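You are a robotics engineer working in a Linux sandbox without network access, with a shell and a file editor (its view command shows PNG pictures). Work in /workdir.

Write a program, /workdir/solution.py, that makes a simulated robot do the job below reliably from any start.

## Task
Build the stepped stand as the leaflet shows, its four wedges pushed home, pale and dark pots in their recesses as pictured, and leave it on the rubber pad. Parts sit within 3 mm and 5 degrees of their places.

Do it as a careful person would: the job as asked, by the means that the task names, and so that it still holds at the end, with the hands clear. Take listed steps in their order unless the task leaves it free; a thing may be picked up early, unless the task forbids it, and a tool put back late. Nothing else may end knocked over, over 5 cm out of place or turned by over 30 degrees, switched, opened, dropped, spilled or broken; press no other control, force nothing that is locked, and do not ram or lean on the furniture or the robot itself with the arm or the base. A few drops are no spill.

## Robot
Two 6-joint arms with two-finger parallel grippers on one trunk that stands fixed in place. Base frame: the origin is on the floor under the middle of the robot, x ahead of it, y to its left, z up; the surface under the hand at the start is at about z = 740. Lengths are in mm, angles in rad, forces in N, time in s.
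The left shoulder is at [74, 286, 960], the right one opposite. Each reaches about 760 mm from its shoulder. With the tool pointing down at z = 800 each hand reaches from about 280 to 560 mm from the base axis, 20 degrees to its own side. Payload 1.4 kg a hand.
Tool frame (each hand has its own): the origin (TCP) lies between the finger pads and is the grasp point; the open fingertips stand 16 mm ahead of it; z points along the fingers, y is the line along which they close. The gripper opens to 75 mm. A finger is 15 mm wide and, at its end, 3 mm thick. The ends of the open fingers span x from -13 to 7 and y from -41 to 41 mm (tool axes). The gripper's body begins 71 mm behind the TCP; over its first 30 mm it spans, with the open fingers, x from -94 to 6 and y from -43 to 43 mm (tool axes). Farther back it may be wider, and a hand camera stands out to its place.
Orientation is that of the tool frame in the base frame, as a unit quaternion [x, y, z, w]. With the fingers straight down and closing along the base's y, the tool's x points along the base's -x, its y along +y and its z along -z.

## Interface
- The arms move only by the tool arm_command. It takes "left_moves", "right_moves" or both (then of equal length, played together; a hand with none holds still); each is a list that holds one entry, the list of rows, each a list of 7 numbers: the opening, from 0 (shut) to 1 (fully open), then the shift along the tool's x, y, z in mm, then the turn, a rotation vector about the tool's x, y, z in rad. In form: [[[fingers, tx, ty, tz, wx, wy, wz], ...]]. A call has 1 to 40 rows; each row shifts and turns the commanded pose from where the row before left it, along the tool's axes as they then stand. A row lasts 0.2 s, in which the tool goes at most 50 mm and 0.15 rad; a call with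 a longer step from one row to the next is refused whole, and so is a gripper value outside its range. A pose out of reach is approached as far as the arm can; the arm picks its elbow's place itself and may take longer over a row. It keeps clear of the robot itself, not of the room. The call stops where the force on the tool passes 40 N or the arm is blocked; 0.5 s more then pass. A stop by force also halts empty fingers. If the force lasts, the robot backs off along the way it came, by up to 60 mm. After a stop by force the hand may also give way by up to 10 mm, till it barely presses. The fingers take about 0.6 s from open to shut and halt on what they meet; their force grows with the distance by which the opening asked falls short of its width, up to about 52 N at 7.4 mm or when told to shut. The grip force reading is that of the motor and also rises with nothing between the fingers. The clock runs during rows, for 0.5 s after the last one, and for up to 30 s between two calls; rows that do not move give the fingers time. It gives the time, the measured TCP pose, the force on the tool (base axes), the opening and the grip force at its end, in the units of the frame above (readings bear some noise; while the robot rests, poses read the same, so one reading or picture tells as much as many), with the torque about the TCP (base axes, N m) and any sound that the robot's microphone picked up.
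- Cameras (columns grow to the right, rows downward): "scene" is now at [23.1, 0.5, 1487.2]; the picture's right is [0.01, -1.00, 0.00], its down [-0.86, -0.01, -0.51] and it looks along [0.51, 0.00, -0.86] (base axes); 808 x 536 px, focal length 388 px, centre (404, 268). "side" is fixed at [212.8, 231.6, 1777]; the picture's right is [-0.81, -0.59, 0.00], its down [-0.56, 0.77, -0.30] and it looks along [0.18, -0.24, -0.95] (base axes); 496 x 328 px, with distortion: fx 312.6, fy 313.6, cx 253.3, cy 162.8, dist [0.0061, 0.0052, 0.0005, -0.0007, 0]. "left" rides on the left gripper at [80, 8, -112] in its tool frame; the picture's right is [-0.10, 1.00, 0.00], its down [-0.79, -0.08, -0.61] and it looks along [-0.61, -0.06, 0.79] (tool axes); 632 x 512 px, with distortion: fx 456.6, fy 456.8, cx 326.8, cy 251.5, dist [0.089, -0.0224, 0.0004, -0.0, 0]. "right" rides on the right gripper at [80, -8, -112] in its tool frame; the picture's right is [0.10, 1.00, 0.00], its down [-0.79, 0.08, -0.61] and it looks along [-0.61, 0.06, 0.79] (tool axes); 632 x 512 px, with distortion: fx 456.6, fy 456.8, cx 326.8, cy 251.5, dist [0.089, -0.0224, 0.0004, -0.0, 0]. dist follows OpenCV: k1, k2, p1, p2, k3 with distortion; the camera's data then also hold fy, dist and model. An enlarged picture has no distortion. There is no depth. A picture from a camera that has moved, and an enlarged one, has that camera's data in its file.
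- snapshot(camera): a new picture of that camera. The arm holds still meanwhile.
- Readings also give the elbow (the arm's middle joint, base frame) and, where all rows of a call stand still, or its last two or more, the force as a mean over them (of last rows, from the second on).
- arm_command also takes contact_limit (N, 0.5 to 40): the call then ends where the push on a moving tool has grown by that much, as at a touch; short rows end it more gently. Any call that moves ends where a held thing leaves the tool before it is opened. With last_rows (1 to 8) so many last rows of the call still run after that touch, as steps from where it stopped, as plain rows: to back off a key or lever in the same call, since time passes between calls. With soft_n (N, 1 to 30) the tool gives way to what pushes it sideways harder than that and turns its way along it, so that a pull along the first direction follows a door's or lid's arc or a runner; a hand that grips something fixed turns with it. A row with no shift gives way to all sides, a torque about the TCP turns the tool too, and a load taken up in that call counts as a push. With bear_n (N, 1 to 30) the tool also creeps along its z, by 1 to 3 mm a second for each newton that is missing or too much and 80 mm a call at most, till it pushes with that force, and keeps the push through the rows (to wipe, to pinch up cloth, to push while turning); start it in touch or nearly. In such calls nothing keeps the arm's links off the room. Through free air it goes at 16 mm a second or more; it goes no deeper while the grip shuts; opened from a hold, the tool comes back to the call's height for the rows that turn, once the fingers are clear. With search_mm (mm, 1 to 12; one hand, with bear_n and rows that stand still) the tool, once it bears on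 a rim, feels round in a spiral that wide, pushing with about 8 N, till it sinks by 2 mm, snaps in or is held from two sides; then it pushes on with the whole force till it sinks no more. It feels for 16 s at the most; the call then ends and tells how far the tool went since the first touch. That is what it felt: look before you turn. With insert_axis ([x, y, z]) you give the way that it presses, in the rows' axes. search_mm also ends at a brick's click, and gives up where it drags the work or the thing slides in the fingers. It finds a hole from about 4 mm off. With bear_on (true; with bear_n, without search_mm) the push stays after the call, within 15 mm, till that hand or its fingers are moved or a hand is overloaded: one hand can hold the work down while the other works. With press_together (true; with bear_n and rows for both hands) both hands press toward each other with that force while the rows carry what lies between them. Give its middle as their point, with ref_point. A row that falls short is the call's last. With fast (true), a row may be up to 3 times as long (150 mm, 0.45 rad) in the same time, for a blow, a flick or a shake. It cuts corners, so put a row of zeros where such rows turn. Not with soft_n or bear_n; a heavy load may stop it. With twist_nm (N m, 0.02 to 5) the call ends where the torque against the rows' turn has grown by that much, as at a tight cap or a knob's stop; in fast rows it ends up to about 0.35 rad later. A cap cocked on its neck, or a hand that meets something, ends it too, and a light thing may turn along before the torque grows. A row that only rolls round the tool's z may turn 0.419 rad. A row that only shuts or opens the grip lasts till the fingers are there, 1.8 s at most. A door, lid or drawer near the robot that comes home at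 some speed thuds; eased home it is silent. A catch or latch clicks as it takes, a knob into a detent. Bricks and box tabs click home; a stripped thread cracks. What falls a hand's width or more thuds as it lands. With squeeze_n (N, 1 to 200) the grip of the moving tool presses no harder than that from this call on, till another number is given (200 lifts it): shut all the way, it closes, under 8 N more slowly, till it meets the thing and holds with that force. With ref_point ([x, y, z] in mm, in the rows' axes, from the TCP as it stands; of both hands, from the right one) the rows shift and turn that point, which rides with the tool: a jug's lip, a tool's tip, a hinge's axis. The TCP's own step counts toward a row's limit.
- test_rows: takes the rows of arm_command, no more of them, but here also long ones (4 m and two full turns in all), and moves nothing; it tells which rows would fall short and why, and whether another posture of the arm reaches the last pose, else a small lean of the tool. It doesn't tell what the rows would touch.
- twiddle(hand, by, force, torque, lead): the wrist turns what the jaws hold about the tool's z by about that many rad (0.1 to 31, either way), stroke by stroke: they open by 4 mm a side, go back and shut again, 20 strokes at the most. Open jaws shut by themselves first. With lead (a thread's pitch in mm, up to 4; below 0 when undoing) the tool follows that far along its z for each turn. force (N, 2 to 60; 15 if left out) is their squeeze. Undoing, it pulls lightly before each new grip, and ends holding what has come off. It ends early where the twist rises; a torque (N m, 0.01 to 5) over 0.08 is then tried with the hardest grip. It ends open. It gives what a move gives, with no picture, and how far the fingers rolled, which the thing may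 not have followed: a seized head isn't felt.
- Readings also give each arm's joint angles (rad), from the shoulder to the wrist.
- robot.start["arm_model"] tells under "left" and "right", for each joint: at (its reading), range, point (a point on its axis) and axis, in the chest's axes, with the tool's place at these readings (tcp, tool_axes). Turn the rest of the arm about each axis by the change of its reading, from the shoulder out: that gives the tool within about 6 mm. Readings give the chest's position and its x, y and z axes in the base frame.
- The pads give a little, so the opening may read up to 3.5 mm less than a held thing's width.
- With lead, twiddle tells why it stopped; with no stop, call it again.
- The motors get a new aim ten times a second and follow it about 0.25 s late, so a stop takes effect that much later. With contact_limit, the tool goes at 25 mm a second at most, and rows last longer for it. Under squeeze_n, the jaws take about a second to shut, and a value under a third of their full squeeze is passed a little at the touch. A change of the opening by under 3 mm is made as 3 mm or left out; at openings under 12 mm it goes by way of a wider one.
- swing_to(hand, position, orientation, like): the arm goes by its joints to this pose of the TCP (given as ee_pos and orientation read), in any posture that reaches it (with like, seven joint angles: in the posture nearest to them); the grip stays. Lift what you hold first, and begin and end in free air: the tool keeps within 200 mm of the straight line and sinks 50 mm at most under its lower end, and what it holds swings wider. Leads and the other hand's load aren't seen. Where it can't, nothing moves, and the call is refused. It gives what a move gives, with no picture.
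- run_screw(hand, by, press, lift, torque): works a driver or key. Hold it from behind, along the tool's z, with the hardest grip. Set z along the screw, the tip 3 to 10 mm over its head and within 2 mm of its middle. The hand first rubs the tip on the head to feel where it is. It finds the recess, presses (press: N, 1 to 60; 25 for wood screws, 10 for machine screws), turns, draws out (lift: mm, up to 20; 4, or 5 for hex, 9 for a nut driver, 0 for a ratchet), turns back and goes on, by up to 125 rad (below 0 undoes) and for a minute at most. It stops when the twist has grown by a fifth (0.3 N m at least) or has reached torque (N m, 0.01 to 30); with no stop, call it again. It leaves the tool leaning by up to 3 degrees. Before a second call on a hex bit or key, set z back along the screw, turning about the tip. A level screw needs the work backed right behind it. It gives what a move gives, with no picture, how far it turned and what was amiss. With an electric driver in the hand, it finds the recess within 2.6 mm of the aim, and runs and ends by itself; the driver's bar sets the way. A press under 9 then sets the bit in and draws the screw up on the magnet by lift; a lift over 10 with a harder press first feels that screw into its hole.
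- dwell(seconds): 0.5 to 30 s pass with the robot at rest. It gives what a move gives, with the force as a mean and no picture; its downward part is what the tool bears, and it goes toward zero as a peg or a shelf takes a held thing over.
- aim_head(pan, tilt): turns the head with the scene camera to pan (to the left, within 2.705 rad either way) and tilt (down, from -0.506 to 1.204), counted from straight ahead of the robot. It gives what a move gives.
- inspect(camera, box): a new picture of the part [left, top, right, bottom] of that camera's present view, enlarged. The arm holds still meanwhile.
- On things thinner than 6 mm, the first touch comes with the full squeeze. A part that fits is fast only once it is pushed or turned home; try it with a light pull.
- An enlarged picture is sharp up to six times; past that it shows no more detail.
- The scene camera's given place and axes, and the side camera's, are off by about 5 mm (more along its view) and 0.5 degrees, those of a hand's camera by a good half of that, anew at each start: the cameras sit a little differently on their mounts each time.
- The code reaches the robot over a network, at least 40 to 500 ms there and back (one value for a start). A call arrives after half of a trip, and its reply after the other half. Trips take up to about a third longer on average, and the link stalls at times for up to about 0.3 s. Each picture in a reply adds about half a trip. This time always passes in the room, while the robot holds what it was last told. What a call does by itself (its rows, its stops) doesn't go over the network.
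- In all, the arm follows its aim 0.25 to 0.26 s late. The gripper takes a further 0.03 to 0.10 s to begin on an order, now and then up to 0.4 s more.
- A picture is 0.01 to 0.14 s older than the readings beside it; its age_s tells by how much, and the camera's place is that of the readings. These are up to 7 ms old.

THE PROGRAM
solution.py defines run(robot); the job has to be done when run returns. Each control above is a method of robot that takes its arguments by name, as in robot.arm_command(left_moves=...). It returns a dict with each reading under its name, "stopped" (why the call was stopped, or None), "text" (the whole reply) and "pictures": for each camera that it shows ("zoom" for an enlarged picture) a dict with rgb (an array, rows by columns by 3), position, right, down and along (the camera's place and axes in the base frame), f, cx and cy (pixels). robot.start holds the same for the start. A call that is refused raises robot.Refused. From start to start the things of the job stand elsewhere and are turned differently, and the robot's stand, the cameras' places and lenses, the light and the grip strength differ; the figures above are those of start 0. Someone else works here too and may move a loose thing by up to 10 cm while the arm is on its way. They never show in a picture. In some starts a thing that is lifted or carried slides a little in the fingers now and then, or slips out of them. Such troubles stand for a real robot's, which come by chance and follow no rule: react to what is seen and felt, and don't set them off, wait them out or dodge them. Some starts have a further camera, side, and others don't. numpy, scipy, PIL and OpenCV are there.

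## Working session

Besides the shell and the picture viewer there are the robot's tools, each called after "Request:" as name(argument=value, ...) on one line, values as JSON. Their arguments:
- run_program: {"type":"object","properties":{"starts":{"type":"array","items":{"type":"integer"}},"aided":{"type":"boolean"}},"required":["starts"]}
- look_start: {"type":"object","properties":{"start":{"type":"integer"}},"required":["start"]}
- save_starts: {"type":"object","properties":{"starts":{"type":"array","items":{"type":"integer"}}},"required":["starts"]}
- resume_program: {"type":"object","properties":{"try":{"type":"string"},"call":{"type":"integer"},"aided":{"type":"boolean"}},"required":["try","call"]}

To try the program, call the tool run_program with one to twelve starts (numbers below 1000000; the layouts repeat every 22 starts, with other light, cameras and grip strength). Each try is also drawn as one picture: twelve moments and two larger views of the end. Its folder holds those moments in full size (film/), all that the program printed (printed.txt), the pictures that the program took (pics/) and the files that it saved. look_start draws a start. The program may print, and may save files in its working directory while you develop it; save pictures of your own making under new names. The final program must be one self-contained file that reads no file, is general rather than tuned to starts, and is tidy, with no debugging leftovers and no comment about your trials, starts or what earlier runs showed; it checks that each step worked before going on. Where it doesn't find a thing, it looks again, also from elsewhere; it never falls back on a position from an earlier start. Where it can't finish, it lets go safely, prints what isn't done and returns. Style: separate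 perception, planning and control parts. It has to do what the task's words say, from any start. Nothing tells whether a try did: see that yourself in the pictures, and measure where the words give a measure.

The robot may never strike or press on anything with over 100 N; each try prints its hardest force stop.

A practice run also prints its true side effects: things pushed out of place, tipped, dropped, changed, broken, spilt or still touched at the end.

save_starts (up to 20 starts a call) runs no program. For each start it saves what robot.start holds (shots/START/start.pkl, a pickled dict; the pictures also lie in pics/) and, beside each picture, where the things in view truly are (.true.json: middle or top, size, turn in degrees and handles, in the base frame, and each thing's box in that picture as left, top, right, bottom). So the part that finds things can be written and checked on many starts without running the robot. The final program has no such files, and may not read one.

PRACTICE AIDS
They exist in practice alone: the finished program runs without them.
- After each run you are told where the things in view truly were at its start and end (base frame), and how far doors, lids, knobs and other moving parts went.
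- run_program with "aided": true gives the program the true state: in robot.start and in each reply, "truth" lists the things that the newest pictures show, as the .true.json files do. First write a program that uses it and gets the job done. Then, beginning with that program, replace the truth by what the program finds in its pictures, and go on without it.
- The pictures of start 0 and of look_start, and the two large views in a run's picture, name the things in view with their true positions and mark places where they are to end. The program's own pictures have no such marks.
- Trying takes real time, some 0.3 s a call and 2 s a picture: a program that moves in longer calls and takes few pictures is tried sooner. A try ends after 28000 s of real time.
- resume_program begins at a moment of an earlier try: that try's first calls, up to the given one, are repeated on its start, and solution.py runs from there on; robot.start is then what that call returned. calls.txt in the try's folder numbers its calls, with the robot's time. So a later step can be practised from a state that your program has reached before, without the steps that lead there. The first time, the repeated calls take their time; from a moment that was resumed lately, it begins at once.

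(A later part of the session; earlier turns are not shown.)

```bash
cd /workdir && cat src/f_eyes.py src/g_plan.py
```

```text
# ---------------------------------------------------------------- perception: the room as the cameras show it

class Trouble(Exception):
    """A step did not work out."""


ON_TABLE = spread((2.5, 2.5, 0.02), (0.02, 0.02, 2.0))
FIXED = spread(0.05, 0.01)


def camera_pose(picture):
    u, _, vt = np.linalg.svd(np.array([picture["right"], picture["down"], picture["along"]], float).T)
    return pose(picture["position"], u @ vt)


def corners_of(bodies):
    return np.vstack([b.at(b.shape.corners) for b in bodies])


class World:
    """The bodies that have been seen, and the fences round what is only to be kept clear of."""

    def __init__(self):
        self.fixtures, self.parts, self.fences = [], [], []
        self.pad = None

    def things(self):
        return self.fixtures + self.parts

    def of(self, shape):
        return [b for b in self.things() if b.shape is shape]

    def set_pad(self, T):
        self.pad = Body("pad", PAD, T, doubt=FIXED)
        self.fixtures = [self.pad, Body("table", TABLE, np.eye(4), self.pad)]
        self.fences = [Body("fence", Shape([solid]), np.eye(4), self.pad) for solid in (
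            block((-400, 520), (-480, -443), (-40, 700)), block((510, 550), (-450, 700), (-40, 700)),
            block((-170, 520), (395, 560), (-40, 40)), block((-170, 520), (550, 700), (-40, 220)))]
        self.fences.append(Body("trunk", Shape([block((-80, 150), (-405, 405), (600, 893))]), np.eye(4)))


class Eyes:
    """Takes pictures, finds the parts in them and keeps their poses up to date."""

    def __init__(self, rig, world):
        self.rig, self.world = rig, world
        self.head = self.wide = None
        self.absent = []

    def face(self, point):
        """Turns the head to a place on the table."""
        self.rig.call("aim_head", pan=math.atan2(point[1], point[0]), tilt=1.04)
        picture = self.rig.picture("scene")
        self.head = Body("head", None, camera_pose(picture), doubt=spread((5, 5, 8), 0.5))
        self.wide = View(picture, self.head)

    def scene_view(self, points):
        """The scene camera's picture, enlarged round some points."""
        pixels = self.wide.project(points)[0]
        low, high = pixels.min(0) - 4, pixels.max(0) + 4
        half = max(((high - low) / self.wide.size).max(), 1 / 6) * self.wide.size / 2
        half = np.minimum(half, self.wide.size / 2)
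        middle = np.clip((low + high) / 2, half, self.wide.size - half)
        return View(self.rig.picture("scene", [int(v) for v in (*(middle - half), *(middle + half))]), self.head)

    def hand_view(self, arm):
        return View(self.rig.picture(arm.side), arm.camera)

    def tiles(self, low, high):
        """Enlarged views that cover a rectangle of the table."""
        xs, ys = (np.linspace(a, b, 1 + math.ceil((b - a) / size)) for a, b, size in zip(low, high, (280, 400)))
        return [self.scene_view(block(x, y, (TABLE_Z, TABLE_Z + 60))) for x in zip(xs, xs[1:]) for y in zip(ys, ys[1:])]

    def fit(self, views, seen, free):
        room = self.world.things() + [b for b in seen if b not in self.world.things() and b.shape.tint != DARK]
        fingers = [f for arm in self.rig.arms for f in arm.fingers]
        screens = [b for arm in self.rig.arms for b in arm.links + [arm.tool]]
        return Fit(views, seen, free, room + fingers, screens).solve()

    def wary_fit(self, views, seen, free):
        """A fit that takes the bodies to be undisturbed, unless one that doesn't explains the pictures clearly better."""
        doubts, fits = [b.doubt for b in free], []
        for share in (0.005, 1.0):
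            for body, doubt in zip(free, doubts):
                body.doubt = doubt + share * body.surprise
            fits.append(self.fit(views, seen, free))
            fits[-1].undo()
        for body, doubt in zip(free, doubts):
            body.doubt = doubt
        calm, wide = (np.array([strength * (count >= 10) for count, strength in map(fit.support, [None, *free])]) for fit in fits)
        best = fits[int((wide - calm).max() > 0.12 and (wide - calm).sum() > 0.1)]
        best.redo()
        return best

    @staticmethod
    def confirms(fit, body, least=0.5):
        count, strength = fit.support(body)
        return count >= (12 if body.shape is WEDGE else 25) and strength >= least

    @staticmethod
    def refutes(fit, body, most=0.45):
        count, strength = fit.support(body)
        return count >= 40 and strength < most

    def search(self, views, low, high, name, shape, rest, turns, count=1, doubt=ON_TABLE, least=0.65):
        """Up to so many new bodies of one shape in a rectangle of the table."""
        found = []
        if count <= 0:
            return found
        apart = max(15, 0.6 * np.ptp(apply(rest, shape.corners), axis=0)[:2].min())
        for score, T in Overhead(views, low, high).candidates(shape, rest, np.radians(turns), count + 4, apart):
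            body = Body(name, shape, T, doubt=doubt)
            if len(found) == count or score < 0.25:
                break
            if any(overlap(body, other) > 5 for other in self.world.parts + found):
                continue
            fit = self.fit(views, [body], [body])
            if self.confirms(fit, body, least):
                fit.keep()
                found.append(body)
        return found

    def calibrate_head(self, views):
        """Sets the scene camera's pose by the pad and the parts that lie or stand about it."""
        parts = self.world.parts
        for _ in range(2):
            self.head.doubt = spread((5, 5, 8), 0.5)
            for part in parts:
                part.doubt = ON_TABLE
            self.fit(views, [self.world.pad] + parts, [self.head] + parts).keep()

    def calibrate_hand(self, arm, pictures):
        """Sets a hand camera's pose by its own fingers, seen at several openings."""
        camera = Body("camera", None, arm.camera.local, doubt=arm.camera.doubt)
        for picture, opening in pictures:
            fingers = [Body("finger", shape, T) for shape, T in finger_poses(opening)]
            fit = Fit([View(picture, camera)], fingers, [camera], fingers).solve()
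            if fit.support()[1] < 0.5:
                fit.undo()
            else:
                fit.keep()
                camera.doubt = 2 * camera.doubt
        arm.camera.local = camera.local

    def look(self, arm, free=(), need=None, scene=None, expect=()):
        """Measures the hand and some bodies against all that the hand's camera sees, and the scene camera round the
        given points. Tells whether the bodies needed were seen and the expected ones not missed; if not, nothing is
        changed."""
        views = [self.hand_view(arm)] + ([] if scene is None else [self.scene_view(scene)])
        near = [b for b in self.world.things() if b.shape is not TABLE and b.shape is not LEAFLET
                and np.linalg.norm(b.at(b.shape.middle) - arm.tool.at(50 * Z)) < 310]
        arm.tool.doubt = arm.calibration.tool_doubt()
        fit = self.wary_fit(views, near, [arm.tool, *free])
        count, strength = fit.support(view=views[0])
        good = count >= 60 and strength >= 0.5 and all(self.confirms(fit, b) for b in (free if need is None else need)) \
            and not any(self.refutes(fit, b) for b in expect)
        self.absent = [b for b in near if b.shape in LOOSE and not b.parent and self.refutes(fit, b, 0.2)]
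        if good:
            fit.keep()
            seen = arm.tool.T
            arm.calibration.learn(seen, arm.tool.doubt)
        else:
            fit.undo()
        arm.refresh()
        return good

    def check(self, bodies, least=0.5):
        """Measures some bodies with the scene camera alone; tells whether they were there."""
        fit = self.wary_fit([self.scene_view(corners_of(bodies))], bodies, bodies)
        good = all(self.confirms(fit, b, least) for b in bodies)
        if good:
            fit.keep()
        else:
            fit.undo()
        return good

    def misses(self, view, body):
        """Whether a view has a clear sight of a body's place and doesn't show it there."""
        doubt, body.doubt = body.doubt, 0.5 * ON_TABLE
        fit = self.fit([view], [body], [body])
        fit.undo()
        body.doubt = doubt
        return fit.support(body)[0] >= 25 and not self.confirms(fit, body)

    def shade(self, view, body):
        """How light a body looks in a view."""
        inside = np.random.default_rng(0).uniform(0.8 * body.shape.low, 0.8 * body.shape.high, (300, 3))
        points, room = body.at(inside), self.world.things() + [b for arm in self.rig.arms for b in arm.bodies()]
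        points = points[first_hits(view.camera.T[:3, 3], points, room)[1] == room.index(body)]
        return float(np.median(view.sample(view.tones, view.project(points)[0][None]).mean(-1)))


# ---------------------------------------------------------------- planning: clearance, grasps and routes

def hand_pose(point, front, lean=0.0, tip=0.0):
    """The tool at a point, its camera behind it as seen along the level direction front. Its fingers lean to the
    front by lean and, across that, to the left by tip (degrees)."""
    front = unit(front)
    level = np.array([-front, np.cross(Z, front), -Z]).T
    return pose(point, rot(front * math.radians(tip)) @ level @ rot(Y * -math.radians(lean)))


def finger_poses(opening):
    return [(shape, pose(Y * side * opening / 2)) for shape, side in zip(FINGERS, (1, -1))]


def separation(a, b, b_in_a, enough):
    """The distance between two shapes, or enough if it is more."""
    for solid, points in ((a, apply(b_in_a, b.outline)), (b, apply(inv(b_in_a), a.outline))):
        points = points[((points > solid.low - enough) & (points < solid.high + enough)).all(1)]
        if len(points):
            enough = min(enough, solid.distance(points).min())
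    return enough


def overlap(a, b):
    return -separation(a.shape.hull, b.shape.hull, inv(a.T) @ b.T, 0.0)


class Obstacles:
    """Some bodies, as they stand now, to keep clear of."""

    def __init__(self, bodies):
        self.solids = [(b.shape, inv(b.T)) for b in bodies]
        corners = np.array([b.at(b.shape.corners) for b in bodies]).reshape(-1, 8, 3)
        self.low, self.high = corners.min(1), corners.max(1)

    def clearance(self, solids, enough):
        """The least distance from some solids (shape, pose, extra berth), or enough if it is more."""
        for shape, T, berth in solids:
            corners, reach = apply(T, shape.corners), enough + berth
            near = ((self.low < corners.max(0) + reach) & (self.high > corners.min(0) - reach)).all(1)
            for i in np.flatnonzero(near):
                other, back = self.solids[i]
                enough = separation(other, shape.hull, back @ T, enough + berth) - berth
                if enough <= 0:
                    return enough
        return enough


class Planner:
    """Judges poses of one arm, with what it holds, against all else in the room."""

    SLACK, ROOM = 0.04, 12.0

    def __init__(self, arm, world, others, ignore=(), opening=None):
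        self.arm = arm
        self.opening = max(arm.opening, arm.order) if opening is None else opening
        self.load = [(b.shape, inv(arm.tool.T) @ b.T) for b in world.parts if arm.tool in b.chain() and b not in ignore]
        bodies = world.things() + world.fences + [b for other in others for b in other.bodies()]
        self.obstacles = Obstacles([b for b in bodies if b not in ignore and arm.tool not in b.chain()])

    def clearance(self, T, enough):
        """How far the arm keeps from everything with the tool at this pose; below 0 if it can't be there."""
        if self.arm.slack(T) < self.SLACK:
            return -99.0
        solids = self.arm.solids(T, self.opening) + [(shape, T @ local, 0) for shape, local in self.load]
        return self.obstacles.clearance(solids, enough)

    def ease(self, poses):
        """From 0, if the tool can't take one of the poses, to 30, if all leave ample room and joint travel."""
        slack, room = min([0.25, *map(self.arm.slack, poses)]), 5.0
        for T in poses:
            room = self.clearance(T, room) if slack >= 0.06 and room > 0.5 else 0.0
        return 60 * slack + 3 * room if room > 0.5 else 0.0

    def _passable(self, A, B, margin):
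        d, w = gap(A, B)
        n = 2 + int(np.linalg.norm(d) / 12 + np.linalg.norm(w) / 0.07)
        for s in sorted(np.arange(1, n) / n, key=lambda s: abs(s - 0.5)):
            T = between(A, B, s)
            if self.clearance(T, margin(T)) < margin(T) - 0.01:
                return False
        return True

    def _waypoints(self, A, B, count):
        rng = np.random.default_rng(count)
        points = [shifted(T, Z * up) for T in (A, B) for up in (25, 50, 90, 140, 200)]
        qa, qb = self.arm.posture(A), self.arm.posture(B)
        for _ in range(count):
            s = np.clip(rng.uniform(-0.25, 1.25), 0, 1)
            R = rot(Y * -rng.uniform(0, 0.5) * (rng.random() < 0.3)) @ self.arm.kin.forward(qa + s * (qb - qa))[:3, :3]
            p = between(A, B, s)[:3, 3] + rng.normal(0, 0.3 * count ** 0.5 * 15, 3) * (1, 1, 0) + Z * rng.uniform(0, 240)
            points.append(pose(p, R))
        return points

    def clear_above(self, T, room=ROOM):
        """The nearest pose straight above that has the room, or as much of it as is to be had."""
        here = self.clearance(T, room)
        best, top = T, here
        for up in range(10, 130, 10):
            have = self.clearance(shifted(T, Z * up), room) if top < room - 0.04 * up else -99.0
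            if have < min(here, 4) - 1.5:
                break
            if have - 0.04 * up > top + 1:
                best, top = shifted(T, Z * up), have - 0.04 * up
        return best

    def _over_the_parts(self, T):
        """The same pose or one above it at which hand and load would pass over any part that was left on the table."""
        lowest = apply(T, np.vstack([16 * Z, *(apply(local, shape.corners) for shape, local in self.load)]))[:, 2].min()
        higher = shifted(T, Z * (TABLE_Z + 68 - lowest))
        return higher if lowest < TABLE_Z + 60 and self.clearance(higher, self.ROOM) >= self.clearance(T, self.ROOM) else T

    def route(self, B):
        """Waypoints of a short free way from where the tool is to a pose."""
        A = self.arm.tool.T
        if self.arm.slack(B) < 0:
            raise Trouble("a place is out of reach")
        start, end = self.clear_above(A), self.clear_above(B)
        if np.linalg.norm((B - A)[:2, 3]) > 60:
            start, end = self._over_the_parts(start), self._over_the_parts(end)
        return [start] * (start is not A) + self._search(start, end, self.ROOM) + [B] * (end is not B)

    def _search(self, A, B, room):
        ends = [(T[:3, 3], min(room, self.clearance(T, room)) - 1.5) for T in (A, B)]

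        def margin(T):
            return min(room, *(have + 0.12 * np.linalg.norm(T[:3, 3] - p) for p, have in ends))

        if self._passable(A, B, margin):
            return [B]
        for count in (60, 250):
            nodes = [A, B] + [T for T in self._waypoints(A, B, count) if self.clearance(T, margin(T)) >= margin(T) - 0.01]
            places, turns = np.array([T[:3, 3] for T in nodes]), np.array([T[:3, :3].ravel() for T in nodes])
            cost = 25 + cdist(places, places) + 50 * cdist(turns, turns)
            free = set()
            for _ in range(6 * count):
                distance, before = dijkstra(cost, indices=1, return_predecessors=True)
                if not np.isfinite(distance[0]):
                    break
                path = [0]
                while path[-1] != 1:
                    path.append(before[path[-1]])
                for i, j in zip(path, path[1:]):
                    if (i, j) not in free and not self._passable(nodes[i], nodes[j], margin):
                        cost[i, j] = cost[j, i] = np.inf
                        break
                    free.add((i, j))
                else:
                    return [nodes[i] for i in path[1:]]
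        if room > 6:
            return self._search(A, B, room / 2)
        raise Trouble("no free way for the %s arm" % self.arm.side)
```

```bash
cd /workdir && sed -n 330,385p src/j_job.py; cat src/a_geom.py src/b_kin.py
```

```text
            if second and giver.held:
                first = hands.planner(giver, ignore).ease([hands.tool_for(giver, shifted(spot, 2 * Z))])
            else:
                first = second and hands.choose(giver, part, wedge_grasps() if part.shape is WEDGE else grasps,
                                                [shifted(spot, 2 * Z)], ignore)
            if first:
                break
        else:
            raise Trouble("the %s can't be brought to its place" % part.name)
        if not giver.held:
            hands.take(giver, part, first, doubt)
            hands.lift(giver, 25)
        hands.set_down(giver, spot)
        if taker is not giver:
            hands.park(giver)

    # -- the frame

    def stand_board(self, arm, board, T):
        hands = self.hands
        if arm.held is not board:
            self.hold(arm, board, [T], spread((2, 1, 0.1), (2, 0.1, 0.5)))
            hands.lift(arm, 30)
        hands.carry(arm, lambda: shifted(T, Z * 14), lambda: hands.measure(arm, scene=board.at(BOARD.corners)))
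        hands.bring(arm, shifted(T, Z * 3))
        arm.load = None
        arm.glide([hands.tool_for(arm, shifted(T, -Z * 3))], 0.1)

    def hold(self, arm, board, later=(), doubt=spread((1, 1, 0.2), (1.5, 0.1, 0.5))):
        """Gets hold of a board where it stands."""
        if arm.held is not board:
            grasp = self.hands.choose(arm, board, board_grasps(), later)
            if not grasp:
                raise Trouble("a board can't be taken")
            self.hands.take(arm, board, grasp, doubt)

    def first_board(self):
        self.stand_board(self.right, self.boards[0], self.stand.T @ pose(-Y * BOARD_Y))

    def stretcher(self, x):
        hands, arm, board = self.hands, self.left, self.boards[0]
        tip = -Y * TENON_END

        def place(depth, up=1.0, droop=3.0):
            return board.T @ in_mortise(x, depth, up, droop)

        def measure():
            board.doubt, board.surprise = spread(0.3, 0.15), spread(1.5, 0.7)
            hands.measure(arm, [board], corners_of([board, part]))

        self.hold(self.right, board)
        later = [place(-20, 0), place(TENON, 0)]
        self.review(STRETCHER)
        part = self.fetch(arm, self.loose(STRETCHER), stretcher_grasps(), later)
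        hands.carry(arm, lambda: place(-20, 4), measure)
        joint = Joint(place, 16, Z, (1.1, 2.4), tip, -board.T[:3, 1])
import functools
import itertools
import math

import cv2
import numpy as np
from scipy.linalg import block_diag
from scipy.sparse.csgraph import dijkstra
from scipy.spatial import ConvexHull
from scipy.spatial.distance import cdist
from scipy.spatial.transform import Rotation

X, Y, Z = np.eye(3)


def unit(v):
    v = np.asarray(v, float)
    return v / np.linalg.norm(v)


def rot(v):
    """Rotation matrix of a rotation vector."""
    return cv2.Rodrigues(np.asarray(v, float))[0]


def rotvec(R):
    return Rotation.from_matrix(R[:3, :3]).as_rotvec()


def pose(p=(0, 0, 0), R=None):
    T = np.eye(4)
    T[:3, 3] = p
    if R is not None:
        T[:3, :3] = R
    return T


def inv(T):
    R = T[:3, :3].T
    return pose(-R @ T[:3, 3], R)


def apply(T, points):
    return np.asarray(points, float) @ T[:3, :3].T + T[:3, 3]


def shifted(T, d):
    """The pose moved by d in the outer frame."""
    return pose(T[:3, 3] + np.asarray(d, float), T[:3, :3])


def turned(T, w, about):
    """The pose turned by the rotation vector w about a point, both in the outer frame."""
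    R = rot(w)
    return pose(about + R @ (T[:3, 3] - about), R @ T[:3, :3])


def gap(A, B):
    """Shift and turn, in the outer frame, that take pose A to pose B."""
    return B[:3, 3] - A[:3, 3], rotvec(B[:3, :3] @ A[:3, :3].T)


def between(A, B, s):
    d, w = gap(A, B)
    return pose(A[:3, 3] + s * d, rot(s * w) @ A[:3, :3])


def yaw_of(T):
    return math.atan2(T[1, 0], T[0, 0])


def wrap(a, period=2 * math.pi):
    return (a + period / 2) % period - period / 2


class Kinematics:
    """Closed-form kinematics of one arm: a yaw joint, three pitch joints and a two-joint wrist."""

    def __init__(self, model, chest):
        keep = [0, 1, 3, 4, 5, 6]
        self.at = np.array(model["at"])[keep]
        self.limits = np.array(model["range"])[keep]
        self.points = np.array(model["point"])[keep] + chest
        self.axes = np.array([unit(model["axis"][i]) for i in keep])
        u, _, vt = np.linalg.svd(np.array(model["tool_axes"]).T)
        self.home = pose(np.array(model["tcp"]) + chest, u @ vt)
        p, a = self.points, self.axes
        wrist = p[4] + a[4] * ((p[5] - p[4]) @ a[4])
        self.wrist_in_tool = apply(inv(self.home), wrist)
        self.base = p[0]
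        out = np.cross(a[1], Z)
        self.shoulder = np.array([(p[1] - p[0]) @ out, p[1][2]])
        self.lengths = [np.linalg.norm(v) for v in (p[2] - p[1], p[3] - p[2], wrist - p[3])]
        self.bend = math.atan2((p[3] - p[2]) @ out, (p[3] - p[2])[2]) - self.at[1] - self.at[2]
        self.signs = np.sign([a[0][2], a[4] @ out, -a[5] @ self.home[:3, 2]])

    def frames(self, q):
        """The motion of each link from the model's posture to posture q."""
        T, result = np.eye(4), []
        for p, a, angle in zip(self.points, self.axes, np.asarray(q) - self.at):
            R = rot(a * angle)
            T = T @ pose(p - R @ p, R)
            result.append(T)
        return result

    def forward(self, q):
        return self.frames(q)[-1] @ self.home

    def joint_places(self, q):
        return np.array([apply(T, p) for T, p in zip(self.frames(q), self.points)])

    def jacobian(self, q):
        frames = self.frames(q)
        tcp = (frames[-1] @ self.home)[:3, 3]
        axes = np.array([T[:3, :3] @ a for T, a in zip(frames, self.axes)])
        places = np.array([apply(T, p) for T, p in zip(frames, self.points)])
        return np.vstack([np.cross(axes, tcp - places).T, axes.T])

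    def inverse(self, T):
        """Joint angles for a tool pose, or None where it is too far or too near."""
        wrist = apply(T, self.wrist_in_tool)
        dx, dy = wrist[:2] - self.base[:2]
        heading = math.atan2(dy, dx)
        out = np.array([math.cos(heading), math.sin(heading), 0.0])
        side = np.array([-out[1], out[0], 0.0])
        z = T[:3, 2]
        pitch = math.atan2(z @ out, z[2]) % (2 * math.pi)
        upper, fore, drop = self.lengths
        r = math.hypot(dx, dy) - self.shoulder[0] - drop * math.sin(pitch)
        h = wrist[2] - self.shoulder[1] - drop * math.cos(pitch)
        c = (r * r + h * h - upper ** 2 - fore ** 2) / (2 * upper * fore)
        if abs(c) >= 1:
            return None
        elbow = math.acos(c)
        q2 = math.atan2(r, h) - math.atan2(fore * math.sin(elbow), upper + fore * c)
        q3 = elbow - self.bend
        swing = math.asin(max(-1.0, min(1.0, z @ side)))
        back = math.cos(pitch) * out - math.sin(pitch) * Z
        roll = math.atan2(np.cross(back, T[:3, 0]) @ z, back @ T[:3, 0])
        return np.array([self.signs[0] * heading, q2, q3, pitch - q2 - q3,
                         math.pi / 2 + self.signs[1] * swing, -self.signs[2] * roll])

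    def slack(self, q):
        """How far, in rad, a posture keeps from the joints' ends; below 0 if there is none."""
        if q is None:
            return -1.0
        straight = 0.5 * (q[2] + self.bend - 0.15)
        return float(min((q - self.limits[:, 0]).min(), (self.limits[:, 1] - q).min(), straight))


def skew(v):
    return np.cross(np.eye(3), v)


class Calibration:
    """What lies between an arm's readings and its true tool pose, learnt from what the hand's camera sees.

    The state holds a shift and a turn of the base, the joints' offsets, a shift of the tool, and a local rest that
    fades as the arm moves on."""

    BACKLASH = 0.002
    LOCAL = np.array([0.7] * 3 + [0.0028] * 3)

    def __init__(self, kinematics, usual):
        self.kin = kinematics
        self.state = np.zeros(21)
        self.state[7] = 0.008
        spreads = np.r_[5.0, 5.0, 3.0, 0.006, 0.006, 0.01, 0.009, 0.012, 0.016, 0.035, 0.03, 0.045, [2.0] * 3, self.LOCAL]
        mix = np.eye(21)
        mix[:3, 8:12] = -kinematics.jacobian(usual)[:3, 2:]
        self.doubt = (mix * spreads ** 2) @ mix.T
        self.drift = self.doubt / 4000
        self.play = 0.0
        self.q = self.read = None

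    def follow(self, q, read):
        """Takes in a new reading."""
        if self.q is not None:
            self.play = float(np.clip(self.play - (q[0] - self.q[0]), -self.BACKLASH, self.BACKLASH))
            d, w = gap(self.read, read)
            way = np.linalg.norm(d) / 80 + np.linalg.norm(w) / 0.4
            fade = np.r_[np.ones(15), [math.exp(-way - 0.1) if way else 1.0] * 6]
            self.state *= fade
            self.doubt *= np.outer(fade, fade)
            self.doubt += np.diag((1 - fade ** 2) * np.r_[np.zeros(15), self.LOCAL ** 2]) + min(way, 1) * self.drift
        self.q, self.read = q, read

    def _parts(self):
        x, base = self.state, self.kin.base
        offsets = x[6:12] + np.eye(6)[0] * self.play
        return shifted(turned(np.eye(4), x[3:6], base), x[:3]), offsets, pose(x[12:15] + x[15:18], rot(x[18:]))

    def true_pose(self):
        base, offsets, tool = self._parts()
        return base @ self.kin.forward(self.q + offsets) @ inv(self.kin.forward(self.q)) @ self.read @ tool

    def posture_for(self, T):
        """The joint readings at which the tool truly has this pose, or None."""
        base, offsets, tool = self._parts()
        q = self.kin.inverse(inv(base) @ T @ inv(tool))
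        return None if q is None else q - offsets

    def _sensitivity(self):
        back = block_diag(*[self.read[:3, :3].T] * 2)
        base = np.block([[np.eye(3), -skew(self.read[:3, 3] - self.kin.base)], [np.zeros((3, 3)), np.eye(3)]])
        return np.hstack([back @ base, back @ self.kin.jacobian(self.q), np.eye(6)[:, :3], np.eye(6)])

    def tool_doubt(self):
        A = self._sensitivity()
        return A @ self.doubt @ A.T

    def learn(self, seen, doubt):
        """Takes in where a fit, begun from true_pose and tool_doubt, has put the tool, and its remaining doubt."""
        def error():
            T = inv(self.true_pose()) @ seen
            return np.r_[T[:3, 3], rotvec(T)]

        self.doubt *= np.clip(error() @ np.linalg.solve(self.tool_doubt(), error()) / 12, 1, 3)
        A, before = self._sensitivity(), self.tool_doubt()
        gain = self.doubt @ A.T @ np.linalg.inv(before)
        for _ in range(2):
            self.state += gain @ error()
        self.doubt -= gain @ (before - doubt) @ gain.T
```

```bash
cd /workdir && cat src/c_shapes.py; cat exp/debug.py exp/state.py
```

```text
# ---------------------------------------------------------------- the kit and the robot as solids

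FACES = np.array([(0, 3, 2, 1), (4, 5, 6, 7), (0, 1, 5, 4), (1, 2, 6, 5), (2, 3, 7, 6), (3, 0, 4, 7)])
RIDGES = [(i, (i + 1) % 4) for i in range(4)] + [(4 + i, 4 + (i + 1) % 4) for i in range(4)] \
    + [(i, i + 4) for i in range(4)]
RED_WOOD, WOOD, GREY, DARK, GREEN, DEEP_GREEN = 2, 1, 0, -0.01, -1, -2


def prism(quad, axis, low, high):
    """A four-cornered outline drawn out along an axis."""
    return np.array([np.insert(np.asarray(c, float), axis, level) for level in (low, high) for c in quad])


def block(x, y, z):
    return prism([(x[0], y[0]), (x[1], y[0]), (x[1], y[1]), (x[0], y[1])], 2, *z)


def loft(*levels):
    """Solids between rectangles (x range, y range, z) stacked along z."""
    rings = [block(x, y, (z, z))[:4] for x, y, z in levels]
    return [np.vstack(pair) for pair in zip(rings, rings[1:])]


def mirrored(solids, axis):
    flip = np.where(np.arange(3) == axis, -1.0, 1.0)
    return list(solids) + [s * flip for s in solids]


def planes_of(solids):
    quads = solids[:, FACES]
    normals = np.cross(quads[:, :, 2] - quads[:, :, 0], quads[:, :, 3] - quads[:, :, 1])
    normals /= np.linalg.norm(normals, axis=-1, keepdims=True)
    middles = quads.mean(2)
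    normals *= np.sign(((middles - solids.mean(1)[:, None]) * normals).sum(-1))[..., None]
    return normals, (normals * middles).sum(-1)


class Shape:
    """A union of convex six-sided solids."""

    def __init__(self, solids, tint=WOOD, spacing=4.0, hull=None, folds=1):
        self.solids = np.array(solids, float)
        self.symmetries = [pose(R=rot(Z * 2 * math.pi * k / folds)) for k in range(folds)]
        self.normals, self.offsets = planes_of(self.solids)
        self.tint, self.spacing = tint, spacing
        corners = self.solids.reshape(-1, 3)
        self.low, self.high = corners.min(0), corners.max(0)
        self.middle = (self.low + self.high) / 2
        self.corners = block(*zip(self.low, self.high))
        self.hull = hull or self

    def heft(self):
        """The weight in N, if it is of light wood, and where that acts."""
        volumes = np.array([ConvexHull(solid).volume for solid in self.solids])
        return 5e-6 * volumes.sum(), volumes @ self.solids.mean(1) / volumes.sum()

    def distance(self, points):
        """A lower bound of the distance from the shape; below 0 inside."""
        heights = points @ self.normals.reshape(-1, 3).T - self.offsets.ravel()
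        return heights.reshape(len(points), -1, 6).max(2).min(1)

    def pierce(self, origin, rays):
        """How far along each ray it first meets the shape, and the normal there."""
        slope = (rays @ self.normals.reshape(-1, 3).T).reshape(len(rays), -1, 6)
        slope = np.where(np.abs(slope) < 1e-9, 1e-9, slope)
        t = (self.offsets - self.normals @ origin) / slope
        entries = np.where(slope < 0, t, -np.inf)
        entry, leave = entries.max(2), np.where(slope > 0, t, np.inf).min(2)
        entry = np.where((entry <= leave) & (entry > 0), entry, np.inf)
        rows, solid = np.arange(len(rays)), entry.argmin(1)
        return entry[rows, solid], self.normals[solid, entries[rows, solid].argmax(1)]

    def _ridge_points(self, spacing, ends):
        points, tangents = [], []
        for solid in self.solids:
            for i, j in RIDGES:
                run = solid[j] - solid[i]
                n = max(1, round(np.linalg.norm(run) / spacing))
                s = np.linspace(0, 1, n + 1) if ends else (np.arange(n) + 0.5) / n
                points.append(solid[i] + s[:, None] * run)
                tangents.append(np.tile(unit(run), (len(s), 1)))
        return np.vstack(points), np.vstack(tangents)

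    def edges(self):
        """Points on the creases of the surface, with the creases' directions."""
        points, tangents = self._ridge_points(self.spacing, ends=False)
        u = np.cross(tangents, (0.37, 0.59, 0.72))
        u /= np.linalg.norm(u, axis=1, keepdims=True)
        v = np.cross(tangents, u)
        inside = np.mean([self.distance(points + 0.1 * (math.cos(a) * u + math.sin(a) * v)) < 1e-6
                          for a in np.linspace(0, 2 * math.pi, 24, endpoint=False)], axis=0)
        crease = np.flatnonzero((np.abs(inside - 0.5) > 0.1) & (inside < 0.9))
        _, first = np.unique(np.round(points[crease], 1), axis=0, return_index=True)
        return points[crease[first]], tangents[crease[first]]

    def outline(self):
        """Points along all ridges, for clearance tests."""
        points, _ = self._ridge_points(9.0, ends=True)
        _, first = np.unique(np.round(points / 3), axis=0, return_index=True)
        return points[first]


TABLE_Z, PAD_Z = 740.0, 744.0
BOARD_Y = 86.0
STEP_X, STEP_Z = (-74.5, -12.5, 49.5), (58.0, 90.0, 122.0)
MORTISE_X, MORTISE_Z = (-64.5, 59.5), 28.0
POST_X, SLOT_Z = 93.0, 183.0
TENON_END, TENON, DROOP = 124.0, 44.0, 5.7
RECESS_Y, RECESS_Z = 40.0, 6.0
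NOTCH_DEPTH = 10.0
PALE_SIDE = (1, -1, 1)
WEDGE_TAPER, WEDGE_HOME, SLOT_END = 5.7, 18.5, 107.7


def board_shape():
    def slab(x, z):
        return block(x, (-6, 6), z)

    a, b = MORTISE_X
    low, high = MORTISE_Z - 7, MORTISE_Z + 7.3
    solids = [slab((-105.5, 105.5), (0, low)), slab((-105.5, 105.5), (high, STEP_Z[0]))]
    solids += [slab(x, (low, high)) for x in ((-105.5, a - 10.8), (a + 10.8, b - 10.8), (b + 10.8, 105.5))]
    solids += [slab((STEP_X[i] - 31, 105.5), STEP_Z[i - 1:i + 1]) for i in (1, 2)]
    for x, z in zip(STEP_X, STEP_Z):
        solids += loft(*(((x - half, x + half), (-6, 6), z + up) for half, up in ((10, 0), (10, 8), (8, 10))))
    solids += [slab((80.5, 105.5), (STEP_Z[2], SLOT_Z))]
    prong = loft(*(((half, 12.5), (-6, 6), z) for half, z in ((3.8, SLOT_Z), (3.8, 202), (5.2, 205))))
    solids += [s + (POST_X, 0, 0) for s in mirrored(prong, 0)]
    return Shape(solids)


def stretcher_shape():
    z = (-6, 6)
    end = [block((-10, 10), (80, 91), z), block((-10, 10), (SLOT_END, 121), z),
           prism([(-10, 121), (10, 121), (7, TENON_END), (-7, TENON_END)], 2, *z)]
    end += mirrored([block((4.2, 10), (91, SLOT_END), z)], 0)
    return Shape([block((-16, 16), (-80, 80), z)] + mirrored(end, 1), spacing=3.0, folds=2)


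def shelf_shape():
    x, z = (-29, 29), (0, 10)
    half = [block(x, (60, BOARD_Y - 6.8), z), block(x, (BOARD_Y + 6.8, 108), z), block((-20, 20), (20, 60), (0, RECESS_Z))]
    half += mirrored([block((20, 29), (20, 60), z), block((10.8, 29), (BOARD_Y - 6.8, BOARD_Y + 6.8), z)], 0)
    return Shape([block(x, (-20, 20), z)] + mirrored(half, 1), folds=2)


def sign_shape():
    x, z = (-3, 3), (0, NOTCH_DEPTH)
    return Shape([block(x, (-108, 108), (NOTCH_DEPTH, 45.3)), block(x, (7 - BOARD_Y, BOARD_Y - 7), z)]
                 + mirrored([block(x, (BOARD_Y + 7, 108), z)], 1), DEEP_GREEN)


def pot_shape():
    def half(z):
        return 18 + 6 * z / 55

    def panel(low, high):
        """A piece of one wall between two levels (y range, z)."""
        return loft(*(((half(z) - 4, half(z)), y, z) for y, z in (low, high)))

    rim = 50.0
    wall = panel(((-half(0), half(0)), 0), ((-half(rim), half(rim)), rim))
    wall += mirrored(panel(((half(rim) - 10, half(rim)), rim), ((half(55) - 4, half(55)), 55)), 1)
    solids = [s @ rot(Z * k * math.pi / 2).T for k in range(4) for s in wall]
    solids.append(block((-17, 17), (-17, 17), (0, 4)))
    return Shape(solids, spacing=3.0, hull=Shape(loft(*(((-half(z), half(z)),) * 2 + (z,) for z in (0, 55)))), folds=4)


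BOARD, STRETCHER, SHELF, SIGN, POT = board_shape(), stretcher_shape(), shelf_shape(), sign_shape(), pot_shape()
WEDGE = Shape(loft(((-6, 6), (-3.5, 3.5), 0), ((-10, 10), (-3.5, 3.5), 40)), RED_WOOD, 1.5, folds=2)
LOOSE = STRETCHER, SHELF, POT
PAD = Shape([block((-125, 125), (-135, 135), (-4, 0))], GREY, spacing=5.0)
TABLE = Shape([block((-170, 520), (-450, 1200), (-40, -4))], GREEN)
RACK = Shape([block((-80, 80.5), y, (0, z)) for y, z in (((-44, 44), 5), ((-44, -32.8), 20), ((-19.2, 19.2), 20), ((32.8, 44), 20))])
WEDGE_HOLDER = Shape([block((-18, 18), (-66, 66), (0, 18))])
SIGN_RIB = Shape([block((-16, -3.8), (-50, 50), (0, 16.7))])
SIGN_HOLDER = Shape([block((-16, 16), (-50, 50), (0, 5))] + mirrored(SIGN_RIB.solids, 0))
LEAFLET = Shape([prism([(0, 0), (3, 0), (146, 268), (143, 268)], 1, -210, 210)], GREY, spacing=8.0)


def finger_shape(side):
    levels = ((-7.2, 2.4, 16), (-9.9, 3.2, 13), (-18.2, 4.8, 4), (-24.5, 6.3, -6), (-31.3, 10, -18), (-47.3, 19.4, -40),
              (-97, 30, -59), (-97, 30, -70))
    shape = Shape(np.array(loft(*(((back, 5), (0.48, outer), z) for back, outer, z in levels))) * (1, side, 1), DARK, 1.0)
    points, tangents = shape.edges
    shape.edges = points[points[:, 2] > -30], tangents[points[:, 2] > -30]
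    return shape


def palm_shape(side):
    """The gripper's body with its motor and the camera on its stalk."""
    lens = block((-12, 12), (-12, 12), (-32, 2)) @ rot(Y * -0.655).T + (80, 8 * side, -112)
    return Shape([block((-97, 6), (-45, 45), (-92, -60)), block((-75, -13), (-31, 31), (-200, -92)),
                  block((-13, 80), (-14, 14), (-134, -118)), lens], GREY)


def link_solids(kinematics):
    """The upper arm, the forearm and the wrist link, each with its pose in the model's posture."""
    joints = [*kinematics.points[1:4], apply(kinematics.home, kinematics.wrist_in_tool)]
    widths = (((-36, 36), (-36, 36), 42), ((-95, 36), (-40, 36), 39), ((-72, 36), (-72, 32), 36))
    solids = []
    for a, b, (near, far, half) in zip(joints, joints[1:], widths):
        side, along = kinematics.axes[1], unit(b - a)
        shape = Shape(loft((near, (-half, half), -36), (far, (2 - half, half - 2), np.linalg.norm(b - a) + 33)), GREY)
        solids.append((shape, pose(a, np.array([np.cross(side, along), side, along]).T)))
    return solids


FINGERS = finger_shape(1), finger_shape(-1)


# ======== development harness ========
import time, traceback, pickle
np.set_printoptions(precision=1, suppress=True, linewidth=200)
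_log = open("log.txt", "w"); _n = dict(call=0, fit=0, t=0.0)
def LOG(*a):
    _log.write("[%d %.0fs] " % (_n["call"], _n["t"]) + " ".join(("%.2f" % v if isinstance(v, float) else str(v)) for v in a) + "\n"); _log.flush()
def P6(T): return "%s %s" % (T[:3, 3], np.degrees(rotvec(T)))
Job.note = Hands.note = lambda self, *a: LOG("NOTE", *a)
_moves, _aims, _truths = [], {}, []
_goal = {}
_play = Arm.play
def play(self, poses, **k):
    _goal[self.side] = poses[-1]
    return _play(self, poses, **k)
Arm.play = play
_send = Arm._send
def send(self, aims, **k):
    _aims[self.side] = [self.kin.inverse(T) for T in aims]
    return _send(self, aims, **k)
Arm._send = send
_replies = open("replies.pkl", "wb")
def _record(name, r):
    r = {k: v for k, v in r.items() if k != "truth"}
    r["pictures"] = {k: {a: b for a, b in p.items() if a != "rgb"} for k, p in r.get("pictures", {}).items()}
    pickle.dump((_n["call"], name, r), _replies); _replies.flush()
_call = Rig.call
def call(self, name, **kw):
    r = _call(self, name, **kw); _n["call"] += 1; _n["t"] = r["t"]; _record(name, r)
    extra = [l for l in r["text"].split("\n") if l and not l.startswith(("t:", "left_", "right_", "chest", "head", "left joints", "right joints"))]
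    if name == "arm_command":
        for a in self.arms:
            if a.side + "_moves" in kw:
                _moves.append(dict(side=a.side, q=a.q, held=a.held and a.held.name, aims=_aims.get(a.side), n=_n["call"], F=a.force, goal=a.side in _goal and a.posture(_goal[a.side]), lead=a.lead, sense=a.sense, miss=a.side in _goal and gap(a.tool.T, _goal[a.side])[0]))
                LOG(" ", a.side[0], len(kw[a.side + "_moves"][0]), "at", a.tool.T[:3, 3], "miss", (gap(a.tool.T, _goal[a.side])[0] if a.side in _goal else ""), "F", a.force, "o", a.opening, *extra)
    else: LOG(name, *extra)
    return r
Rig.call = call
_pic = Rig.picture
def picture(self, camera, box=None):
    _n["call"] += 1
    r = self.robot.snapshot(camera=camera) if box is None else self.robot.inspect(camera=camera, box=box)
    _record(camera, r); _n["truth"] = r.get("truth"); _truths.append((_n["call"], _n["t"], camera, _n["truth"], {a.side: (a.tool.T, a.held and a.held.name) for a in self.arms}))
    return next(iter(r["pictures"].values()))
def TRUE(word):
    t = _n.get("truth") or []
    t = t.get("things", t) if isinstance(t, dict) else t
    return " ".join("%s yaw %s tilt %s z %s;" % (x.get("centre"), x.get("yaw"), x.get("tilt"), x.get("foot_top_z")) for x in t if word in x["name"]) if isinstance(t, list) else str(t)[:300]
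Rig.picture = picture
def _draw(fit, view):
    im = np.clip(255 * (view.rgb[..., ::-1] / 255.) ** (1 / 1.3), 0, 255).astype(np.uint8).copy(); k = 0
    for t in fit.traces:
        v = fit.votes[k:k + len(t)]; k += len(t)
        if t.view is not view: continue
        for p, s in zip(view.project(t.body.at(t.local))[0], v):
            c = (0, 255, 0) if s > 0.5 else (0, 255, 255) if s > 0.2 else (0, 0, 255)
            cv2.circle(im, tuple(int(x) for x in np.rint(p * 16)), 14, c, -1, cv2.LINE_AA, 4)
    return im
_solve = Fit.solve
def solve(self):
    t0 = time.process_time(); _solve(self); _n["fit"] += 1; self.number = _n["fit"]
    LOG("  fit %d %.1fs" % (_n["fit"], time.process_time() - t0), " ".join("%d/%.2f" % self.support(view=v) for v in self.views[:3]), "|",
        "; ".join("%s %d/%.2f d%s %s" % (b.name, *self.support(b), d[:3], np.degrees(d[3:])) for b, d in list(zip(self.free, self.state.reshape(-1, 6)))[:4]))
    if len(self.views) <= 3 and self.traces:
        for i, v in enumerate(self.views): cv2.imwrite("f%03d_%d.jpg" % (_n["fit"], i), _draw(self, v), [cv2.IMWRITE_JPEG_QUALITY, 88])
    return self
Fit.solve = solve
_SAVE = ('attempt',)
def _trace(cls, name):
    f = getattr(cls, name)
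    def g(self, *a, **k):
        t0 = time.process_time()
        LOG(">", name, *[getattr(v, "name", getattr(v, "side", "")) for v in a])
        if cls is Job and name in _SAVE:
            save_state(self, "state_%d.pkl" % _n["call"]); LOG("STATE", a[0].__name__, *a[1:], "step", self.done)
        r = f(self, *a, **k)
        if name == "choose": LOG("  chose", r and (r.point, "lean %.0f" % np.degrees(np.arccos(-r.T[2, 2])), "merit %.1f" % r.merit), "%.1fs" % (time.process_time() - t0))
        if name == "route": LOG("  route", [np.round(T[:3, 3]).tolist() for T in r], "%.1fs" % (time.process_time() - t0))
        return r
    g.__name__ = name; setattr(cls, name, g)
for _c, _names in ((Job, [n for n, f in vars(Job).items() if callable(f) and not isinstance(f, staticmethod) and n not in ("note", "__init__", "bridge", "slacken", "loose", "steps", "around", "room_at", "tenon_ends", "make_way")]), (Hands, ("choose", "take", "let_go")), (Planner, ("route",))):
    for _m in _names: _trace(_c, _m)
_Job_init = Job.__init__
def _init(self, robot):
    _Job_init(self, robot); _n["job"] = self
Job.__init__ = _init
_run = run
def run(robot):
    try: _run(robot)
    except BaseException:
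        LOG('\n'.join(l for l in traceback.format_exc().split('\n') if l.strip(' ~^') and ' in g' not in l and 'f(self, *a' not in l)); print(_n["call"], "step", _n["job"].done, traceback.format_exc().strip().split('\n')[-1][-120:])
    save_state(_n["job"], "state_%d.pkl" % _n["call"]); _n["job"].rig.picture("scene")
    for b in _n["job"].world.things(): LOG("END", b.name, P6(b.T))
    pickle.dump(_moves, open("moves.pkl", "wb")); pickle.dump(_truths, open("truths.pkl", "wb"))
    LOG("cpu %.0f" % time.process_time())
_wary = Eyes.wary_fit
def wary(self, *a):
    r = _wary(self, *a); LOG("  took", "calm" if r.number < _n["fit"] else "WIDE", r.number); return r
Eyes.wary_fit = wary
_looks = []
_learn = Calibration.learn
def learn(self, seen, doubt):
    _looks.append(dict(n=_n["call"], side="left" if self.kin.base[1] > 0 else "right", q=self.q, read=self.read, seen=seen, doubt=doubt, prior=self.true_pose(), before=self.tool_doubt(), play=self.play,
                       F=[a.force for a in _n["job"].rig.arms if a.calibration is self][0], held=[a.held and a.held.name for a in _n["job"].rig.arms if a.calibration is self][0]))
    pickle.dump(_looks, open("looks.pkl", "wb"))
    return _learn(self, seen, doubt)
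Calibration.learn = learn


import pickle
def _known(): return {id(v): k for k, v in globals().items() if isinstance(v, Shape) or (isinstance(v, type) and v.__module__ == Job.__module__)} | {id(f): "FINGERS[%d]" % i for i, f in enumerate(FINGERS)}
def save_state(job, path):
    names = _known() | {id(job.rig.robot): "robot"}
    class P(pickle.Pickler):
        def persistent_id(self, o): return names.get(id(o))
    with open(path, "wb") as f: P(f).dump(job)
def load_state(path, robot=None):
    class U(pickle.Unpickler):
        def persistent_load(self, n): return robot if n == "robot" else eval(n)
    with open(path, "rb") as f: return U(f).load()
```

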